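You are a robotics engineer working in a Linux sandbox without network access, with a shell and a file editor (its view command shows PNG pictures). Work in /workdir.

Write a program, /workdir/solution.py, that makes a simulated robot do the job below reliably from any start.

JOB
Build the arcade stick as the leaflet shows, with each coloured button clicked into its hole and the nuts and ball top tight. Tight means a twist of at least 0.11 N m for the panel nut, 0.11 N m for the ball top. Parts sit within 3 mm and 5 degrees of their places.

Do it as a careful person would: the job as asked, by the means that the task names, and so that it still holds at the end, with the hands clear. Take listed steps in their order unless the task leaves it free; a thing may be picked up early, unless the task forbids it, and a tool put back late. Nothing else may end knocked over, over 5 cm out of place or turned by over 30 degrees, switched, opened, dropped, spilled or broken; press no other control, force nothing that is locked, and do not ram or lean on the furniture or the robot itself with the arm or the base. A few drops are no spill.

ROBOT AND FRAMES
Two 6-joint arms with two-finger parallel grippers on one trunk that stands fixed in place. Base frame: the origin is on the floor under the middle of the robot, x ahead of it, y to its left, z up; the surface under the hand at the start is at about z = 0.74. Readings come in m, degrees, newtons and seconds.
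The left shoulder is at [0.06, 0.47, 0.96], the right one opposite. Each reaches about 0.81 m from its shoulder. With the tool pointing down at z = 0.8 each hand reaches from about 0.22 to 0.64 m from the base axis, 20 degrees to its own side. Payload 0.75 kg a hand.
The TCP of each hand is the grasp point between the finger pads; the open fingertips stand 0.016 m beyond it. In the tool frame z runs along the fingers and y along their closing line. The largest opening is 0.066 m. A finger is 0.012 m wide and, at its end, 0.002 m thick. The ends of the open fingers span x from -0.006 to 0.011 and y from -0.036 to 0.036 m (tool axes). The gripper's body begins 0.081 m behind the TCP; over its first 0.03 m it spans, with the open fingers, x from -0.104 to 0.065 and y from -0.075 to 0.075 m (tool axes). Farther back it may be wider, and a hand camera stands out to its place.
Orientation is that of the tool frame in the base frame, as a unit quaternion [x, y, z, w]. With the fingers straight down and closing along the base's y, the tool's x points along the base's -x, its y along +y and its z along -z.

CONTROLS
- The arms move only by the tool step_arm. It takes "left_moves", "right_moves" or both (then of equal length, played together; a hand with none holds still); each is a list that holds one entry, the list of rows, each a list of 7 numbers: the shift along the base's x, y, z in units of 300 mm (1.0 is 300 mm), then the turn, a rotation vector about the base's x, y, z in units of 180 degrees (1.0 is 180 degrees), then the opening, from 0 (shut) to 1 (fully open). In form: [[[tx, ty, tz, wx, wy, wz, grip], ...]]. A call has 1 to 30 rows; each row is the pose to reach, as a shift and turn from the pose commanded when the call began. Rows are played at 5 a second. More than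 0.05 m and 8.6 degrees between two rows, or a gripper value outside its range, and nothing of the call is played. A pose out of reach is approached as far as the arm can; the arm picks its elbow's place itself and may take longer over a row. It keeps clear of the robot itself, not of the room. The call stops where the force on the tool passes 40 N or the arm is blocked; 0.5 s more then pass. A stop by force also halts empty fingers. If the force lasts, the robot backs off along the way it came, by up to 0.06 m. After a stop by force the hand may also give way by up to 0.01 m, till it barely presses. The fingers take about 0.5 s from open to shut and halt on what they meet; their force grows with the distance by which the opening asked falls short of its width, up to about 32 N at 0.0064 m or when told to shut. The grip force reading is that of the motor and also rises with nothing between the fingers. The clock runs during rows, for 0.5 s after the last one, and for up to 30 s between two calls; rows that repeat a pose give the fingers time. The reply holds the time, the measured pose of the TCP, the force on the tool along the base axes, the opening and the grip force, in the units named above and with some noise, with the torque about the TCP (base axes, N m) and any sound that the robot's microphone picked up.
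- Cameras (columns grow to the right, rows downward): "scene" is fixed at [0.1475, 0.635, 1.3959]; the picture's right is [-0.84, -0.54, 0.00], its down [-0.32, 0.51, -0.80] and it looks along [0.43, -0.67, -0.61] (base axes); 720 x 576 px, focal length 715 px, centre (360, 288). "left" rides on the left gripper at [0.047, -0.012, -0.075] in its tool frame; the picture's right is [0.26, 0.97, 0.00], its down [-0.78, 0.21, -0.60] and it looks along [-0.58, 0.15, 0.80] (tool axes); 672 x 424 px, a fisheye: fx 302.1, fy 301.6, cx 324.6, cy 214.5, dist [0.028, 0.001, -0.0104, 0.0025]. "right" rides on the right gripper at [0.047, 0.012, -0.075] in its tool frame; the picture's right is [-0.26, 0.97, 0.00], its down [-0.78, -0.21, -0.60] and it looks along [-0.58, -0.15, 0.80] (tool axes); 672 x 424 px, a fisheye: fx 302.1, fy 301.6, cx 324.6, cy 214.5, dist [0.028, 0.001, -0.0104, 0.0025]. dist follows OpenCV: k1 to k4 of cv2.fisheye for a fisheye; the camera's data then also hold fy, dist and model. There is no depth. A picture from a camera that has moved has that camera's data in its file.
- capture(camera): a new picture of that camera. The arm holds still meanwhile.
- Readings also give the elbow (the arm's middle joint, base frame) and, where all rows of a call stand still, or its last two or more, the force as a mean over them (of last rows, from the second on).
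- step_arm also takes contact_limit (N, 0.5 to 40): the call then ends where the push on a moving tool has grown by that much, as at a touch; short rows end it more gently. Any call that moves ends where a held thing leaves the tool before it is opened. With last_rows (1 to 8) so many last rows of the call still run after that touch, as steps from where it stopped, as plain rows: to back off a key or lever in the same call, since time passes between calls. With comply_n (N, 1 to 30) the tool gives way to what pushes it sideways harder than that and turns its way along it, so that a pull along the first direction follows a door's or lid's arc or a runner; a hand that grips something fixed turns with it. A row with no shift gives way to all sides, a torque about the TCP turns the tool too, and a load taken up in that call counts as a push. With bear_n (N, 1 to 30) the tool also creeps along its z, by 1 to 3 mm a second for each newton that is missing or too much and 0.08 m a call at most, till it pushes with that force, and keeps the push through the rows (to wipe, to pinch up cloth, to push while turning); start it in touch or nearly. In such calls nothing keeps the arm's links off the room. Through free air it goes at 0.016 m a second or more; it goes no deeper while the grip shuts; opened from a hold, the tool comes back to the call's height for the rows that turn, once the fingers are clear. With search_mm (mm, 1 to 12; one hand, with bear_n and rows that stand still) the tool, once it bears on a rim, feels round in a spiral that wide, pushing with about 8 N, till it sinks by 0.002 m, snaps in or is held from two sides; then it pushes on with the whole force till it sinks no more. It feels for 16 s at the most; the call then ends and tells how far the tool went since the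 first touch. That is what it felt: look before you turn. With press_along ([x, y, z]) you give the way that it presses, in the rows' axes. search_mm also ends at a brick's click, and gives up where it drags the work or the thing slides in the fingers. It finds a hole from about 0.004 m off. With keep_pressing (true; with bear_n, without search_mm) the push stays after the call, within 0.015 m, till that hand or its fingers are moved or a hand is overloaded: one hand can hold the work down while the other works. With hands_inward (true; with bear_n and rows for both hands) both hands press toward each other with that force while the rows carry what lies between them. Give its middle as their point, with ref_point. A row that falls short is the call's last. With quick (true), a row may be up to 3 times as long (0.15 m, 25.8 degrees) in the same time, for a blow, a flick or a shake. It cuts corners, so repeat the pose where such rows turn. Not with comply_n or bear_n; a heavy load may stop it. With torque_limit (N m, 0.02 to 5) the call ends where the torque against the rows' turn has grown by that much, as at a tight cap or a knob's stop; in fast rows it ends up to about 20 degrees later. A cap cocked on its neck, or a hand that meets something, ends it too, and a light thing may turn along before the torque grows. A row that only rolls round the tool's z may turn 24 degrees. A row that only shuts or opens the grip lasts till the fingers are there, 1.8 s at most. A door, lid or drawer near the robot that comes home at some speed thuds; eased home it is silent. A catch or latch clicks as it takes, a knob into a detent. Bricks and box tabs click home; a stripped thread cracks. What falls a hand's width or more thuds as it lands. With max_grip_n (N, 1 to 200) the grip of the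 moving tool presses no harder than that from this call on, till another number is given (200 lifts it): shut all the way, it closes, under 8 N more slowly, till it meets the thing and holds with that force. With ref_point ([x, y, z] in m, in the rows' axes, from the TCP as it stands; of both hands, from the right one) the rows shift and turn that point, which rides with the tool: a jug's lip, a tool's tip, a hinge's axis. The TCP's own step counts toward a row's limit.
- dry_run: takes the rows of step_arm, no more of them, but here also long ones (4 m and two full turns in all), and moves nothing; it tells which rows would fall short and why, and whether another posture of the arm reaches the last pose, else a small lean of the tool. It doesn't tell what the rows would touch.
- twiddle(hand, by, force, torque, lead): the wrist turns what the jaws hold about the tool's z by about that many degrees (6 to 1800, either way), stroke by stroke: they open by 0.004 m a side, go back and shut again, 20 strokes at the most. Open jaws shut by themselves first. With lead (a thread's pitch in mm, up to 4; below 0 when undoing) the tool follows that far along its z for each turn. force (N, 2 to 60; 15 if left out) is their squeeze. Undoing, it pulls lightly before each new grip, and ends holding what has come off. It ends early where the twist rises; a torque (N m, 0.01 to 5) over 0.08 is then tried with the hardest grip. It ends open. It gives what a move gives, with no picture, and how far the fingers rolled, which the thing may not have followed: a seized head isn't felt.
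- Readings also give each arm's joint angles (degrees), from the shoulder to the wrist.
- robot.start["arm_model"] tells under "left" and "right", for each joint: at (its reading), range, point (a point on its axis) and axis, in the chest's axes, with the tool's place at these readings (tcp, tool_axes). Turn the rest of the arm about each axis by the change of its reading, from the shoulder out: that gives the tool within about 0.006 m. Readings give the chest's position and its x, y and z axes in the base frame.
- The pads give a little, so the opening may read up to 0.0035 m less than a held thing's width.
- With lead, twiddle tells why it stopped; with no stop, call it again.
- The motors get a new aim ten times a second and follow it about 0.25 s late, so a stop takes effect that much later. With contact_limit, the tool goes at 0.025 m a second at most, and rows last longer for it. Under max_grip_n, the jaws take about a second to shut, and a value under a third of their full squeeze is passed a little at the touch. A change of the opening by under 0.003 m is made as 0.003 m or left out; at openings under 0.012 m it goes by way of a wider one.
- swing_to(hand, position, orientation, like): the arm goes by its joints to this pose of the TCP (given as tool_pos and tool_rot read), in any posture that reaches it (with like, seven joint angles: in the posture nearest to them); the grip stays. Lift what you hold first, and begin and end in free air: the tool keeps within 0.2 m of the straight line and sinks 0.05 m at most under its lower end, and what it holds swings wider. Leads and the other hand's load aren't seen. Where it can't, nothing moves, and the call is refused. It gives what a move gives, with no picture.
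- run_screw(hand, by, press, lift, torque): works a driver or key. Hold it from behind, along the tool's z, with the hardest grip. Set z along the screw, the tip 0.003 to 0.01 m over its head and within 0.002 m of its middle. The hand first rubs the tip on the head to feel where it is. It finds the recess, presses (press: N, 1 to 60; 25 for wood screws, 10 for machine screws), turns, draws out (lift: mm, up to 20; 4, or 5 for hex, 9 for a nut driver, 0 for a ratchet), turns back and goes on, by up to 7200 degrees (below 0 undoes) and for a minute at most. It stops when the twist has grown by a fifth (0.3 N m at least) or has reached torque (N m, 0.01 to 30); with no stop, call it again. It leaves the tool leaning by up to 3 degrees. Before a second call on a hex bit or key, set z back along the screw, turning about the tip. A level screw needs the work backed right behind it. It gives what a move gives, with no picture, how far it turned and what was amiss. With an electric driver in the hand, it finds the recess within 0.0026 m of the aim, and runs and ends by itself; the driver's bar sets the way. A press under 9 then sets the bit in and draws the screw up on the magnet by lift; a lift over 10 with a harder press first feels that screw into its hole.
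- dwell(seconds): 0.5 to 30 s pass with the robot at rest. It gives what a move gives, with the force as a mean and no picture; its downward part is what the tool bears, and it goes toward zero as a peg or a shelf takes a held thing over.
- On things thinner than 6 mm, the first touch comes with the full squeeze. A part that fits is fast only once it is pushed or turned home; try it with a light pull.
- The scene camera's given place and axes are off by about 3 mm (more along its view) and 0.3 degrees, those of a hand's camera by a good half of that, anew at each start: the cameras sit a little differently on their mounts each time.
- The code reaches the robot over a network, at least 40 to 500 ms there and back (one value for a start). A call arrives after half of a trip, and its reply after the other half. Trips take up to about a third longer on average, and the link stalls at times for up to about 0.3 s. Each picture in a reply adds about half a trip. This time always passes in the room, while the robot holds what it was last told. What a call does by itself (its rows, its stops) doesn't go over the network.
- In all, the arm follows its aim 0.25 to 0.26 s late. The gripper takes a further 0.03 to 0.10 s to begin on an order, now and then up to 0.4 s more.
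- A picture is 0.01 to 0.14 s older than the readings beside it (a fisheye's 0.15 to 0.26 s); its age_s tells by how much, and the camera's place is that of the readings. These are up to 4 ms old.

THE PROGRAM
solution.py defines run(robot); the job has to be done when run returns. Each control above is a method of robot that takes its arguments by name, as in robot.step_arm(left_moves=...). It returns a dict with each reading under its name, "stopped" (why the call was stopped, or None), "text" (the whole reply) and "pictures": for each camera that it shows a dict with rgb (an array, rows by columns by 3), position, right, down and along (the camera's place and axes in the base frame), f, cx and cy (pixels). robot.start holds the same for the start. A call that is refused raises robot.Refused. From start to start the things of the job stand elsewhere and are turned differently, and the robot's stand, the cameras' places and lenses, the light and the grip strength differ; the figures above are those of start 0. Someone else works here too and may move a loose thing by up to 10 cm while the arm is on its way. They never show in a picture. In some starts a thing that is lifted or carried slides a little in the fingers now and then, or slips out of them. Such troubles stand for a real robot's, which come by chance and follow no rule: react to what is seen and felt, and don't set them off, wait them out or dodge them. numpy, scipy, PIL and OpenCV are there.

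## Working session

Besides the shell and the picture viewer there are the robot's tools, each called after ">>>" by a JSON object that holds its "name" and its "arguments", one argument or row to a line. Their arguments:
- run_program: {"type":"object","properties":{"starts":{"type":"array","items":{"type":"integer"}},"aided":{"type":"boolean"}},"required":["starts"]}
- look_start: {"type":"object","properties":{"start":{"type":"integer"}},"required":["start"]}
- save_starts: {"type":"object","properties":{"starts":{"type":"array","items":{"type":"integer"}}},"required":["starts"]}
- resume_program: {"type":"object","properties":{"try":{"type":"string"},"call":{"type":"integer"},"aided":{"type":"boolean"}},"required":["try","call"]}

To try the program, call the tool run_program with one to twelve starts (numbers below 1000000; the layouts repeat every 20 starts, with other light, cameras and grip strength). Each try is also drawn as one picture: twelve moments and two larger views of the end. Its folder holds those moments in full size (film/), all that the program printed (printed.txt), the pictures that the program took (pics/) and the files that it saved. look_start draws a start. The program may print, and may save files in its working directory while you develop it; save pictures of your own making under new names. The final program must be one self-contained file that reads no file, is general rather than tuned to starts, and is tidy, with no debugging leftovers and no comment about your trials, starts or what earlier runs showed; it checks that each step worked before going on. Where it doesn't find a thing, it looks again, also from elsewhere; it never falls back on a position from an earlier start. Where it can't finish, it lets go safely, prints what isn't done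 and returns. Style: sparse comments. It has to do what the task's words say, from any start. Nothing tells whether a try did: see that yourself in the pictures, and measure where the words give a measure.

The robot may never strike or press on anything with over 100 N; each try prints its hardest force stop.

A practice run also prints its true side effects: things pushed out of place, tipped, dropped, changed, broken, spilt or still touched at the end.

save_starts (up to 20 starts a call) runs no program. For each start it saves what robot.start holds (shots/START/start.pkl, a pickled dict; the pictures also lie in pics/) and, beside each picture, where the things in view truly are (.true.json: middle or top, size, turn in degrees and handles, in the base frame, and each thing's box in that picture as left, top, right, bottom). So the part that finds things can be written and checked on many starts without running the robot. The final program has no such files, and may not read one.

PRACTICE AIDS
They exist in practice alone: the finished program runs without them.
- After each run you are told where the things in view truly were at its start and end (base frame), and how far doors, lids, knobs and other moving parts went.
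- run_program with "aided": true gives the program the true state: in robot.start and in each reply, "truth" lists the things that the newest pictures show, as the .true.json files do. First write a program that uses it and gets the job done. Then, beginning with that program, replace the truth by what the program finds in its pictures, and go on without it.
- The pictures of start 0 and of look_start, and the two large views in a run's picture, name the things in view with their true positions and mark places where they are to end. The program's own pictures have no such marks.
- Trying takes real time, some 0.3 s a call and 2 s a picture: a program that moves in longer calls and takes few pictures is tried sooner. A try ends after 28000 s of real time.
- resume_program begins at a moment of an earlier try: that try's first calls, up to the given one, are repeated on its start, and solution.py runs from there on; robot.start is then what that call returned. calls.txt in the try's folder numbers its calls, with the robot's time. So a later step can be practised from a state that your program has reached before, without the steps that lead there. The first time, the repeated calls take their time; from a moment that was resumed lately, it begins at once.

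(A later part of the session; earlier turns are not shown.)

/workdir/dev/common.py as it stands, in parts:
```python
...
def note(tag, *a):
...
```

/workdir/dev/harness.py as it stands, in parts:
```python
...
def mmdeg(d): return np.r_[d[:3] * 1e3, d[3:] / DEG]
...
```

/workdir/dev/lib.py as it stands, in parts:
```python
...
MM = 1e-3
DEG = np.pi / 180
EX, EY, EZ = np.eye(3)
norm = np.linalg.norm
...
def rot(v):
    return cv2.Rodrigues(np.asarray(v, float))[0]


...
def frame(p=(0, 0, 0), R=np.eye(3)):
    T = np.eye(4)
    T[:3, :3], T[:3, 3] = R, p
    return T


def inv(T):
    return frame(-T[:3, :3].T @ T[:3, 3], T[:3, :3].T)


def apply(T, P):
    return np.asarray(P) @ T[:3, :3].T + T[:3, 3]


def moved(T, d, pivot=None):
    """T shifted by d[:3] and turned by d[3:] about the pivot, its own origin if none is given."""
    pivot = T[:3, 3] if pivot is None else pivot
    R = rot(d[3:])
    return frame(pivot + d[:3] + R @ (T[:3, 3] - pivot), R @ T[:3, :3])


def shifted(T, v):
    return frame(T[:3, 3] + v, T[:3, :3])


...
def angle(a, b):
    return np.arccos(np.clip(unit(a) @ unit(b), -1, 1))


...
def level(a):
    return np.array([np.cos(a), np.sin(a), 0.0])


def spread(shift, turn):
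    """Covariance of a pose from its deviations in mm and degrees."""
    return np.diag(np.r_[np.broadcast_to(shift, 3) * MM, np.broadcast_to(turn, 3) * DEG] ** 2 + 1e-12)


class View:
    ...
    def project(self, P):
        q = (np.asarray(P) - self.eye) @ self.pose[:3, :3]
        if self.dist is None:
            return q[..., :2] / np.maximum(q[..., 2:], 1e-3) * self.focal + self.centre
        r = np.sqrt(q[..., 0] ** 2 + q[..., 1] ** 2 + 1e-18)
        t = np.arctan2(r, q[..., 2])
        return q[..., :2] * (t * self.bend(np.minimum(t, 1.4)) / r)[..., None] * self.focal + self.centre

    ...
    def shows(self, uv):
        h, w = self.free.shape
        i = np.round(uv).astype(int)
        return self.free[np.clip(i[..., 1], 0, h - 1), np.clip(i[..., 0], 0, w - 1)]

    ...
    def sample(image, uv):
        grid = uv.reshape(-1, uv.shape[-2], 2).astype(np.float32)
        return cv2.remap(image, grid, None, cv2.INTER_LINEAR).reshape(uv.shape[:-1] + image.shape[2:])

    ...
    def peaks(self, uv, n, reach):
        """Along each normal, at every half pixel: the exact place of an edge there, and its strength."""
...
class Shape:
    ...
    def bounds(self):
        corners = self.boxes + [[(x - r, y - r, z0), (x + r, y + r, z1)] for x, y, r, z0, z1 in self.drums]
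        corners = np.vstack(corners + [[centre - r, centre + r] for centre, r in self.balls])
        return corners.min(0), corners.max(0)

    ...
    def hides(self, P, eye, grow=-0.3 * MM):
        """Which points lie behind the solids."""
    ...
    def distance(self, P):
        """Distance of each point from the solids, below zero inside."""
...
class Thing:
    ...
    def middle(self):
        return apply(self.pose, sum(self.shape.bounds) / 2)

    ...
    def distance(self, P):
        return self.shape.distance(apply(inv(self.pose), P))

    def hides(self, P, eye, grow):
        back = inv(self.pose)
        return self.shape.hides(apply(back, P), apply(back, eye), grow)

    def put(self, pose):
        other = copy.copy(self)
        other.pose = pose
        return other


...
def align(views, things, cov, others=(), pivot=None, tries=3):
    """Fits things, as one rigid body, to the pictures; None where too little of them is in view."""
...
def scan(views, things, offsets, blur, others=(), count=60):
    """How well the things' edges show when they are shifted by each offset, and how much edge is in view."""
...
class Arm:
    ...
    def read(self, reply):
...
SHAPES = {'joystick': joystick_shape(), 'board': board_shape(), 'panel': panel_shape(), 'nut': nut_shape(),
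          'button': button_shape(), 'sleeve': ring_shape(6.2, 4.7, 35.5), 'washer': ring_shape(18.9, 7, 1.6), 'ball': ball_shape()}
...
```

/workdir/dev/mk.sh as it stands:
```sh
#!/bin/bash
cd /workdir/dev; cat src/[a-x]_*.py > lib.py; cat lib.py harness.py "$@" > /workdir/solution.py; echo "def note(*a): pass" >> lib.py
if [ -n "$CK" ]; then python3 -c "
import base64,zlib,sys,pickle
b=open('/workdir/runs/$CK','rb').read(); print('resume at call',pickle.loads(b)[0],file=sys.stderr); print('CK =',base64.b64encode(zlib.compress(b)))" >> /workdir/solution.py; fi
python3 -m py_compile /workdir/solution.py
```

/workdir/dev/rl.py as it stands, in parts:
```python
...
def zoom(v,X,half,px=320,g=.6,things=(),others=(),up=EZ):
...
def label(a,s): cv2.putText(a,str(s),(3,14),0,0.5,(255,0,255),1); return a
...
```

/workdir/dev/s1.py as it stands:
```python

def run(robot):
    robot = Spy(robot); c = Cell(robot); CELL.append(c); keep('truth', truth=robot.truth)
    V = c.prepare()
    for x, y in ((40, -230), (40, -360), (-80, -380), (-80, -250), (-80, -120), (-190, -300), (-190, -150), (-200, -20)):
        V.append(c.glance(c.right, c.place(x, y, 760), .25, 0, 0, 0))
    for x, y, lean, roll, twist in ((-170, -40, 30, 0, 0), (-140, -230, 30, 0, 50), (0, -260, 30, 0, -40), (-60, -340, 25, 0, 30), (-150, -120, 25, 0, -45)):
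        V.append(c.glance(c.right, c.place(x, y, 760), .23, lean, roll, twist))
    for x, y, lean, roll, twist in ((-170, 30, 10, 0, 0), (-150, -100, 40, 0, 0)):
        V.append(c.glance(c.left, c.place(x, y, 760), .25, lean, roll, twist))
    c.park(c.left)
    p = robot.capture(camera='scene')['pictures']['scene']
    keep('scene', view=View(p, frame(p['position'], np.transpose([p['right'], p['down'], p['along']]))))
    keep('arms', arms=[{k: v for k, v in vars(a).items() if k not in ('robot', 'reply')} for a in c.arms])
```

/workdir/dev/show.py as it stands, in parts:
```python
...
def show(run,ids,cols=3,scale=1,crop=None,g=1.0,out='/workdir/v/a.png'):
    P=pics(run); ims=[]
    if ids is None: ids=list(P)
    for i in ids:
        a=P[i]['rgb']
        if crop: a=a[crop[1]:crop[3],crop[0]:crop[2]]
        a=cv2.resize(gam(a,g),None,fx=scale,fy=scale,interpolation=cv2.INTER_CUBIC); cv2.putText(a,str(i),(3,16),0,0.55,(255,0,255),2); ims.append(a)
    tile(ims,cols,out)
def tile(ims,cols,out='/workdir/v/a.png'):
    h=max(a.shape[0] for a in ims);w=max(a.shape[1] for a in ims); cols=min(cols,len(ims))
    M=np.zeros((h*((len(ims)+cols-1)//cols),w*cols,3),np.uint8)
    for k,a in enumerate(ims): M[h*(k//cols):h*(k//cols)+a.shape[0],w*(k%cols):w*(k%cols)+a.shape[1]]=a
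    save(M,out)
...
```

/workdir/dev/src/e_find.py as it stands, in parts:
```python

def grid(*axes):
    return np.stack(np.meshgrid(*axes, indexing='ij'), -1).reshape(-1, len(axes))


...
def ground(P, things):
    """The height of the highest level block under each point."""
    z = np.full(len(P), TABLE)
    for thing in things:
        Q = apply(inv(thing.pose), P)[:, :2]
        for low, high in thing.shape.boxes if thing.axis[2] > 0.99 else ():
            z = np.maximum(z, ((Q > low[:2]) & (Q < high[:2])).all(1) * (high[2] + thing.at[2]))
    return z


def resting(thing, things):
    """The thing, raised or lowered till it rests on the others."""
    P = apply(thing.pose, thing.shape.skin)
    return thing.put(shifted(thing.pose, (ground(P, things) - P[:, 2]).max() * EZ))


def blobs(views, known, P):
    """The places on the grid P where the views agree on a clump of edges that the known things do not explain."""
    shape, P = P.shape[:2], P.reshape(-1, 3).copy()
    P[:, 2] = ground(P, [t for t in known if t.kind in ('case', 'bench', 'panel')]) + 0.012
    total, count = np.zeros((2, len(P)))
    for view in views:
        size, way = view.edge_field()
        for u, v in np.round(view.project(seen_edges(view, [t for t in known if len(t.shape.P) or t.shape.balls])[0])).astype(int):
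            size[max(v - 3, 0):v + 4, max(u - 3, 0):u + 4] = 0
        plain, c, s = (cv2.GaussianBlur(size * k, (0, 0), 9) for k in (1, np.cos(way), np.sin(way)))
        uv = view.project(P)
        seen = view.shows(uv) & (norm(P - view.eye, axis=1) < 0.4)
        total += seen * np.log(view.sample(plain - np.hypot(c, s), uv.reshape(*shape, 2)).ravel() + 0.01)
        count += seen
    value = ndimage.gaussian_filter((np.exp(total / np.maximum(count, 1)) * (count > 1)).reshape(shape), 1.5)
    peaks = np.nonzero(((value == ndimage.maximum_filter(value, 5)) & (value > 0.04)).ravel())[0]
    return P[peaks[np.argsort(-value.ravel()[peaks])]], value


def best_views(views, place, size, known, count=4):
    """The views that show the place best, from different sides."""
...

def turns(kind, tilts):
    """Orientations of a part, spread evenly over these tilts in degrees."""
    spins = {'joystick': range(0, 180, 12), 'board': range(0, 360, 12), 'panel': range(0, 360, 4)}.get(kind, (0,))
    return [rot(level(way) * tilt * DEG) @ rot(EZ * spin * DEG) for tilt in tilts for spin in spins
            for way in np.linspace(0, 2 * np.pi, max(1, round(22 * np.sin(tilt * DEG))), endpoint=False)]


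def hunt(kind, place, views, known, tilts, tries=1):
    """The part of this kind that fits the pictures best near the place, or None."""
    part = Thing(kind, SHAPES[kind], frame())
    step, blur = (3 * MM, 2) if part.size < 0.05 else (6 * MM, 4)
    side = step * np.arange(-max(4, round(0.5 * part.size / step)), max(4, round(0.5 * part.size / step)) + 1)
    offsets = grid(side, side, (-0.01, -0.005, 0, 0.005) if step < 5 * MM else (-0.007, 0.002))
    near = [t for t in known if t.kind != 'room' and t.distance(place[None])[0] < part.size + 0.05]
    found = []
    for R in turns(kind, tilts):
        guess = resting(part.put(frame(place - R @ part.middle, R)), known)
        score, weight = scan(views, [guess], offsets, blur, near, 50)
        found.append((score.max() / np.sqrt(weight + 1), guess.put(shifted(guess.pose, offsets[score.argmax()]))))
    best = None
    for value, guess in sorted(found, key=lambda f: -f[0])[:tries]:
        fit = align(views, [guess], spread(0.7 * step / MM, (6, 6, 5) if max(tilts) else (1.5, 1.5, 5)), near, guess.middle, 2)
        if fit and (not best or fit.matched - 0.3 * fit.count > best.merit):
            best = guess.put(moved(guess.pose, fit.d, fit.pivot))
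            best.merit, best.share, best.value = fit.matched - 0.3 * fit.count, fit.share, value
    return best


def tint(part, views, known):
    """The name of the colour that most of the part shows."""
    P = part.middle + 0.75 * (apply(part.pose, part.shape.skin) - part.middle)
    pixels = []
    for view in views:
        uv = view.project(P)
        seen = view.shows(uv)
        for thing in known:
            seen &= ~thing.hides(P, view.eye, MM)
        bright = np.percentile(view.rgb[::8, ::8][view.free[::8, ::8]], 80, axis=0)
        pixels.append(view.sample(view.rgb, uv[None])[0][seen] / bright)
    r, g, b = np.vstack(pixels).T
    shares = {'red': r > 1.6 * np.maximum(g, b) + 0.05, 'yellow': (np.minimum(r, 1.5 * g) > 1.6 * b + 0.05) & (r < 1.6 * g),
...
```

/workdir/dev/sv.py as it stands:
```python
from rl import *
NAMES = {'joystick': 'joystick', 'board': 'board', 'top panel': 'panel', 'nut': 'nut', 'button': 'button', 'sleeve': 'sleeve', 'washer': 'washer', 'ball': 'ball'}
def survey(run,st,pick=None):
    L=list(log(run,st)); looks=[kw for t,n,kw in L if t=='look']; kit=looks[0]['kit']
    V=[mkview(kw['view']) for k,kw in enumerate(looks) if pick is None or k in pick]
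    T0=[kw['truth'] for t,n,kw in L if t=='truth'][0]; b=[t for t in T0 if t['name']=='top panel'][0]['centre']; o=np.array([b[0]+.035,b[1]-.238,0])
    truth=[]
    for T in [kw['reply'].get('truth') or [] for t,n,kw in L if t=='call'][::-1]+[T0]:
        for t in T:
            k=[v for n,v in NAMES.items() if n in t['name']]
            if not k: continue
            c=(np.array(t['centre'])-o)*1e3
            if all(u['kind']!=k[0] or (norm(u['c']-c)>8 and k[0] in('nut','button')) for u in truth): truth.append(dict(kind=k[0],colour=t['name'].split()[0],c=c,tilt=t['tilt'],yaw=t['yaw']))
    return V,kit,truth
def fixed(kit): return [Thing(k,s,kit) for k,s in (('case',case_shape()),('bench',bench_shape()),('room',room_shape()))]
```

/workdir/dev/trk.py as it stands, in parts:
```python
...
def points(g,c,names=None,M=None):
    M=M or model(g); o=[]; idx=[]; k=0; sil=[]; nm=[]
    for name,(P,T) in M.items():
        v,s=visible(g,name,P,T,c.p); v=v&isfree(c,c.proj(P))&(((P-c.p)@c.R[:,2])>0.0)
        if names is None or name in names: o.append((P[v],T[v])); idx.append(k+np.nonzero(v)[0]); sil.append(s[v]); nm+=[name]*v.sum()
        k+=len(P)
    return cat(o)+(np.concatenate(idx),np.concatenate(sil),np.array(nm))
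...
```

```bash
cd /workdir/dev; python3 - <<'E'
p='src/e_find.py'; s=open(p).read()
def sub(a,b):
    global s
    assert s.count(a)>=1,a
    s=s.replace(a,b)
a=s.index("def turns(")
s=s[:a]+'''def turns(kind, tilts):
    """Orientations of a part, spread evenly over these tilts in degrees."""
    spins = {'joystick': range(0, 180, 15), 'board': range(0, 360, 12), 'panel': range(0, 360, 4)}.get(kind, (0,))
    return [rot(level(way) * tilt * DEG) @ rot(EZ * spin * DEG) for tilt in tilts for spin in spins
            for way in np.linspace(0, 2 * np.pi, max(1, round(20 * np.sin(tilt * DEG))), endpoint=False)]


def tint(P, views, known):
    """The name of the colour that the pictures show at these points."""
    pixels = []
    for view in views:
        uv = view.project(P)
        seen = view.shows(uv)
        for thing in known:
            seen &= ~thing.hides(P, view.eye, MM)
        white = np.percentile(view.rgb[::8, ::8][view.free[::8, ::8]], 80, axis=0)
        pixels.append(view.sample(view.rgb, uv[None])[0][seen] / white)
    r, g, b = np.vstack(pixels).T
    shares = {'red': r > 1.6 * np.maximum(g, b) + 0.05, 'yellow': (g > 1.5 * b + 0.05) & (r > 0.8 * g) & (r < 1.6 * g), 'blue': b > 1.5 * r + 0.08}
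    shares = {name: mask.sum() / (len(r) + 1) for name, mask in shares.items()}
    name = max(shares, key=shares.get)
    return name if shares[name] > 0.35 else 'black' if (r + g + b < 0.9).sum() > 0.6 * len(r) else 'white'


def polish(part, views, known, cov):
    """A copy of the part, fitted to the pictures and with its colour; None if it cannot be what they show."""
    near = [t for t in known if t.kind != 'room' and t.distance(part.middle[None])[0] < part.size + 0.05]
    fit = align(views, [part], cov, near, part.middle, 2)
    if not fit:
        return None
    part = part.put(moved(part.pose, fit.d, fit.pivot))
    part.merit, part.share = fit.matched - 0.3 * fit.count, fit.matched / (fit.count + 15)
    if part.kind in TINTS:
        part.colour = tint(part.middle + 0.7 * (apply(part.pose, part.shape.skin) - part.middle), views, near)
    return part if part.colour in TINTS.get(part.kind, [None]) else None


def hunt(kind, place, views, known, tilts):
    """The part of this kind that fits the pictures best near the place, or None."""
    part = Thing(kind, SHAPES[kind], frame())
    small = part.size < 0.05
    step, reach = (3 * MM, 4) if small else (6 * MM, round(0.4 * part.size / (6 * MM)))
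    side = step * np.arange(-reach, reach + 1)
    offsets = grid(side, side, (-0.01, -0.005, 0, 0.005) if small else (-0.007, 0.002))
    near = [t for t in known if t.kind != 'room' and t.distance(place[None])[0] < part.size]
    found = []
    for R in turns(kind, tilts):
        guess = resting(part.put(frame(place - R @ part.middle, R)), known)
        score, weight = scan(views, [guess], offsets, 2 if small else 4, near, 40 if small else 60)
        found.append((score.max() / np.sqrt(weight + 1), guess.put(shifted(guess.pose, offsets[score.argmax()]))))
    found = sorted(found, key=lambda f: -f[0])[:1 + 2 * (len(tilts) > 1)]
    fits = [polish(guess, views, known, spread(0.7 * step / MM, (6, 6, 5) if max(tilts) else (2, 2, 5))) for _, guess in found]
    return max(filter(None, fits), key=lambda p: p.merit, default=None)


def find_parts(views, known, wanted, area):
    """Looks in the area, a grid of places, for parts of the wanted kinds: first upright ones, then tumbled ones."""
    found, wanted = [], list(wanted)
    for tumbled, least, count in ((False, 0.47, 40), (True, 0.33, 8)):
        for group in (('button', 'nut', 'sleeve', 'washer', 'ball'), ('panel',), ('board',), ('joystick',)):
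            kinds, pool, tried = [kind for kind in group if kind in wanted], [], []
            size = 0.4 * max(SHAPES[group[0]].bounds[1] - SHAPES[group[0]].bounds[0])
            for place in blobs(views, known + found, area) if kinds else ():
                if any(norm((place - other)[:2]) < size for other in tried) or any(p.distance(place[None])[0] < 0 for p in found):
                    continue
                tried.append(place)
                shown = best_views(views, place, 2.5 * size, known + found, 4 - tumbled)
                if len(shown) > 1:
                    colour = tint(place + grid(*[(-0.005, 0, 0.005)] * 3), shown, [])
                    likely = [kind for kind in kinds if colour in ('black', 'white') or colour in TINTS.get(kind, [colour])]
                    fits = [hunt(kind, place, shown, known + found, TILTS[kind] if tumbled else (0,)) for kind in likely]
                    pool += sorted(filter(None, fits), key=lambda p: p.merit)[-1:]
                    note('blob', place, colour, pool[-1:])
                sure = [p.kind for p in pool if p.share > 0.5 and (tumbled or p.kind != 'ball')]
                if len(tried) >= count or all(sure.count(kind) >= wanted.count(kind) for kind in kinds):
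                    break
            for part in sorted(pool, key=lambda p: -p.share):
                if part.share > least and part.kind in wanted and not any(overlap(part, p) for p in found):
                    if tumbled or part.kind != 'ball' or 'button' not in kinds:
                        found.append(part)
                        wanted.remove(part.kind)
    return found


def overlap(a, b):
    return min(a.distance(apply(b.pose, b.shape.skin)).min(), b.distance(apply(a.pose, a.shape.skin)).min(), a.distance(b.middle[None])[0]) < -3 * MM
'''
sub("    return P[peaks[np.argsort(-value.ravel()[peaks])]], value","    return P[peaks[np.argsort(-value.ravel()[peaks])]]")
sub('''        for low, high in thing.shape.boxes if''','''        drums = [((x - r, y - r), (x + r, y + r, top)) for x, y, r, _, top in thing.shape.drums]
        for low, high in thing.shape.boxes + drums if''')
s=s.replace("\n\ndef grid(","""

TINTS = {'button': ('red', 'yellow', 'blue', 'white'), 'ball': ('red',), 'nut': ('white', 'black'), 'sleeve': ('black',)}
TILTS = {'button': range(0, 181, 18), 'nut': range(0, 181, 18), 'sleeve': (0, 30, 60, 75, 90), 'washer': (0, 15, 30), 'ball': (0,),
         'joystick': (0, 15, 32, 70, 95, 120), 'board': (0, 15), 'panel': (0, 8)}


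def grid(""",1)
open(p,'w').write(s)
E
./mk.sh common.py s1.py; cat > t57.py <<'E'
from sv import *
import time,sys,lib
def nt(tag,*a):
    if tag=='blob' and len(sys.argv)>2: print('    ',(apply(inv(kit),a[0])*1e3).round(),a[1],[(p.kind,round(p.share,2),round(p.merit),round(angle(p.axis,EZ)/DEG)) for p in a[2]],'%.1f'%(time.time()-t))
lib.note=nt
for run,st in eval(sys.argv[1]):
    V,kit,truth=survey(run,st,range(6,25) if run<31 else None); F=fixed(kit); t=time.time()
    xs,ys=np.arange(-270,100,3),np.arange(-480,160,3)
    N=[]
    for k,pose in (('board',frame((-.15,.09,.76))),('washer',frame((-.167,-.165,.76))),('panel',frame((-.035,.238,.7635)))):
        p=Thing(k,SHAPES[k],kit@pose); W=best_views(V,p.middle,p.size,F); q=polish(p,W,F,spread((2,2,1),(1,1,1.5))) if W else None; N.append(q or p)
        if len(sys.argv)>2: print(k,len(W),q and (round(q.share,2),apply(inv(kit),q.at)*1e3))
    P=find_parts(V,F+N,['button']*8+['nut']*4+['sleeve','ball','joystick'],apply(kit,grid(xs,ys,[760])*MM).reshape(len(xs),len(ys),3))
    pickle.dump((kit,[(p.kind,p.colour,p.pose) for p in N+P]),open(f'found_{st%20}.pkl','wb'))
    out=[]
    for p in P:
        c=apply(inv(kit),p.middle)*1e3; u=min([u for u in truth if u['kind']==p.kind],key=lambda u:norm(u['c']-c),default=None); tilt=angle(p.axis,EZ)/DEG
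        d=norm(u['c']-c) if u else 99
        if d<15: 
            u['hit']=1
            if d>3 or abs(tilt-u['tilt'])>4 or p.share<.47 or (p.kind=='button' and p.colour!=u['colour']): out.append(f"{p.kind} {p.colour} d{d:.1f} t{tilt:.0f}/{u['tilt']} s{p.share:.2f}")
        else: out.append(f"[{p.kind} {p.colour} z{c[2]:.1f} t{tilt:.0f} s{p.share:.2f}]")
    print(st,len(P),'%.0fs'%(time.time()-t),'; '.join(out),'MISSED',[(u['kind'],u['c'].round(),u['tilt']) for u in truth if 'hit' not in u and u['kind'] in('button','nut','sleeve','ball','joystick')],flush=True)
E
export OMP_NUM_THREADS=1 OPENBLAS_NUM_THREADS=1; (python3 t57.py "((29,44),(30,40),(30,41),(30,42),(30,43),(30,45))" > o1.txt 2>&1 &  python3 t57.py "((30,46),(30,47),(30,48),(30,49),(30,50))" > o2.txt 2>&1; wait); cat o1.txt o2.txt
```

```text
44 13 26s [button red z764.7 t1 s0.58]; [ball red z753.9 t0 s0.53]; nut white d1.2 t8/0 s0.45; nut white d1.9 t16/0 s0.41; nut white d1.5 t12/0 s0.40 MISSED [('button', array([ -19., -366.,  755.]), 82), ('button', array([  13., -366.,  755.]), 0)]
40 13 108s [button red z746.4 t19 s0.45]; nut white d0.4 t12/0 s0.44; nut white d1.5 t8/0 s0.42; [button red z764.6 t3 s0.39]; nut white d1.2 t161/0 s0.37; nut white d2.5 t156/0 s0.36; joystick None d3.5 t13/12 s0.39 MISSED [('sleeve', array([  62., -233.,  768.]), 0), ('button', array([-148., -384.,  755.]), 0)]
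41 15 22s [ball red z765.1 t0 s0.55]; [nut white z748.5 t15 s0.44]; nut white d4.1 t161/0 s0.40 MISSED [('nut', array([-122., -158.,  756.]), 0)]
42 15 29s [button red z754.1 t1 s0.50]; [ball red z765.1 t0 s0.58]; nut white d1.9 t171/0 s0.45 MISSED []
43 15 95s [button red z764.7 t0 s0.56]; [button red z748.1 t29 s0.48]; nut white d1.9 t13/0 s0.46; nut white d1.8 t11/0 s0.41; [ball red z752.8 t0 s0.34]; [joystick None z809.6 t51 s0.36] MISSED [('joystick', array([-231.,  -20.,  789.]), 34), ('button', array([-154., -361.,  755.]), 82)]
45 14 88s nut white d3.3 t21/0 s0.48; nut white d1.3 t12/0 s0.48; [nut white z751.2 t17 s0.43]; nut white d2.5 t4/0 s0.40; [ball red z751.3 t0 s0.35]; [joystick None z808.6 t50 s0.41] MISSED [('joystick', array([-239.,  -29.,  788.]), 13), ('nut', array([-164., -385.,  746.]), 0)]
46 15 17s [ball red z765.0 t0 s0.65] MISSED []
47 14 26s [button red z754.0 t0 s0.52]; nut white d1.5 t45/39 s0.48; nut white d1.4 t169/0 s0.45; nut white d3.1 t168/0 s0.41; [nut white z750.3 t17 s0.34] MISSED [('nut', array([-134., -300.,  756.]), 0)]
48 15 110s [button red z765.0 t1 s0.62]; [ball red z764.4 t0 s0.49]; nut white d1.3 t164/0 s0.47; nut white d2.4 t167/0 s0.38; [joystick None z812.9 t40 s0.34] MISSED [('joystick', array([-230.,  -21.,  789.]), 13)]
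49 15 116s [button red z764.2 t1 s0.54]; [ball red z764.8 t0 s0.66]; nut white d0.2 t5/0 s0.50; nut white d2.5 t174/0 s0.49; nut white d0.4 t162/0 s0.41; [joystick None z779.3 t66 s0.34] MISSED [('joystick', array([-145.,  -71.,  794.]), 0)]
50 15 26s [ball red z765.3 t0 s0.62]; [nut white z748.2 t14 s0.46]; [button red z752.6 t156 s0.33] MISSED [('nut', array([-168., -384.,  746.]), 0)]
```

```bash
cd /workdir/dev; cat > t58.py <<'E'
from sv import *
ims=[]
for run,st in ((29,44),(30,41),(30,47),(30,49)):
    V,kit,truth=survey(run,st,range(6,25)); F=fixed(kit)
    for u in [u for u in truth if u['kind']=='nut' and u['tilt']==0][:4:3]:
        p=Thing('nut',SHAPES['nut'],kit@frame((*u['c'][:2]*MM,(750 if u['c'][2]>750 else 740)*MM)))
        W=best_views(V,p.middle,.03,F); q=polish(p,W,F,spread((2,2,.5),.5))
        print(st,u['c'],apply(inv(kit),q.at)*1e3,'%.2f'%q.share,[(lambda f:(mmdeg(f.d)[:2].round(1).tolist(),round(f.share,2)))(align([v],[q],spread((2,2,.01),.01))) for v in W])
        ims+=[label(zoom(v,q.middle,.02,165,g=1,things=th),V.index(v)) for v in W for th in ((),[q])]
tile(ims,8)
E
python3 t58.py
```

```text
44 [ -93. -148.  756.] [ -92.27 -147.71  750.18] 0.37 [([-0.0, -0.1], np.float64(0.56)), ([0.5, 1.9], np.float64(0.64)), ([-0.9, -0.9], np.float64(0.4)), ([0.1, -1.2], np.float64(0.45))]
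44 [-103. -305.  756.] [-102.15 -305.89  749.93] 0.41 [([-0.1, -0.1], np.float64(0.58)), ([-0.2, 0.0], np.float64(0.48)), ([0.9, 0.5], np.float64(0.48)), ([2.0, -0.1], np.float64(0.49))]
41 [-122. -158.  756.] [-121.32 -157.64  750.02] 0.38 [([0.8, 2.0], np.float64(0.63)), ([0.0, 0.1], np.float64(0.53)), ([0.2, -2.0], np.float64(0.55)), ([-0.1, -0.7], np.float64(0.56))]
41 [-117. -206.  756.] [-116.79 -205.52  750.05] 0.36 [([1.5, 1.9], np.float64(0.56)), ([-0.7, 0.1], np.float64(0.47)), ([0.6, -2.0], np.float64(0.43)), ([-0.9, 0.2], np.float64(0.64))]
47 [-103. -146.  756.] [-102.3  -145.87  750.14] 0.39 [([-0.3, 0.9], np.float64(0.57)), ([-0.5, -1.4], np.float64(0.36)), ([0.4, -0.2], np.float64(0.54)), ([-0.5, -0.3], np.float64(0.5))]
49 [-102. -194.  756.] [-101.75 -193.48  750.24] 0.46 [([0.2, 0.2], np.float64(0.6)), ([0.2, -0.3], np.float64(0.63)), ([1.9, 0.5], np.float64(0.63)), ([-0.4, -0.3], np.float64(0.67))]
49 [-103. -305.  756.] [-102.35 -306.18  750.11] 0.43 [([-1.0, 1.2], np.float64(0.58)), ([-0.0, -0.2], np.float64(0.49)), ([0.3, -0.1], np.float64(0.61)), ([2.0, -0.1], np.float64(0.45))]
```

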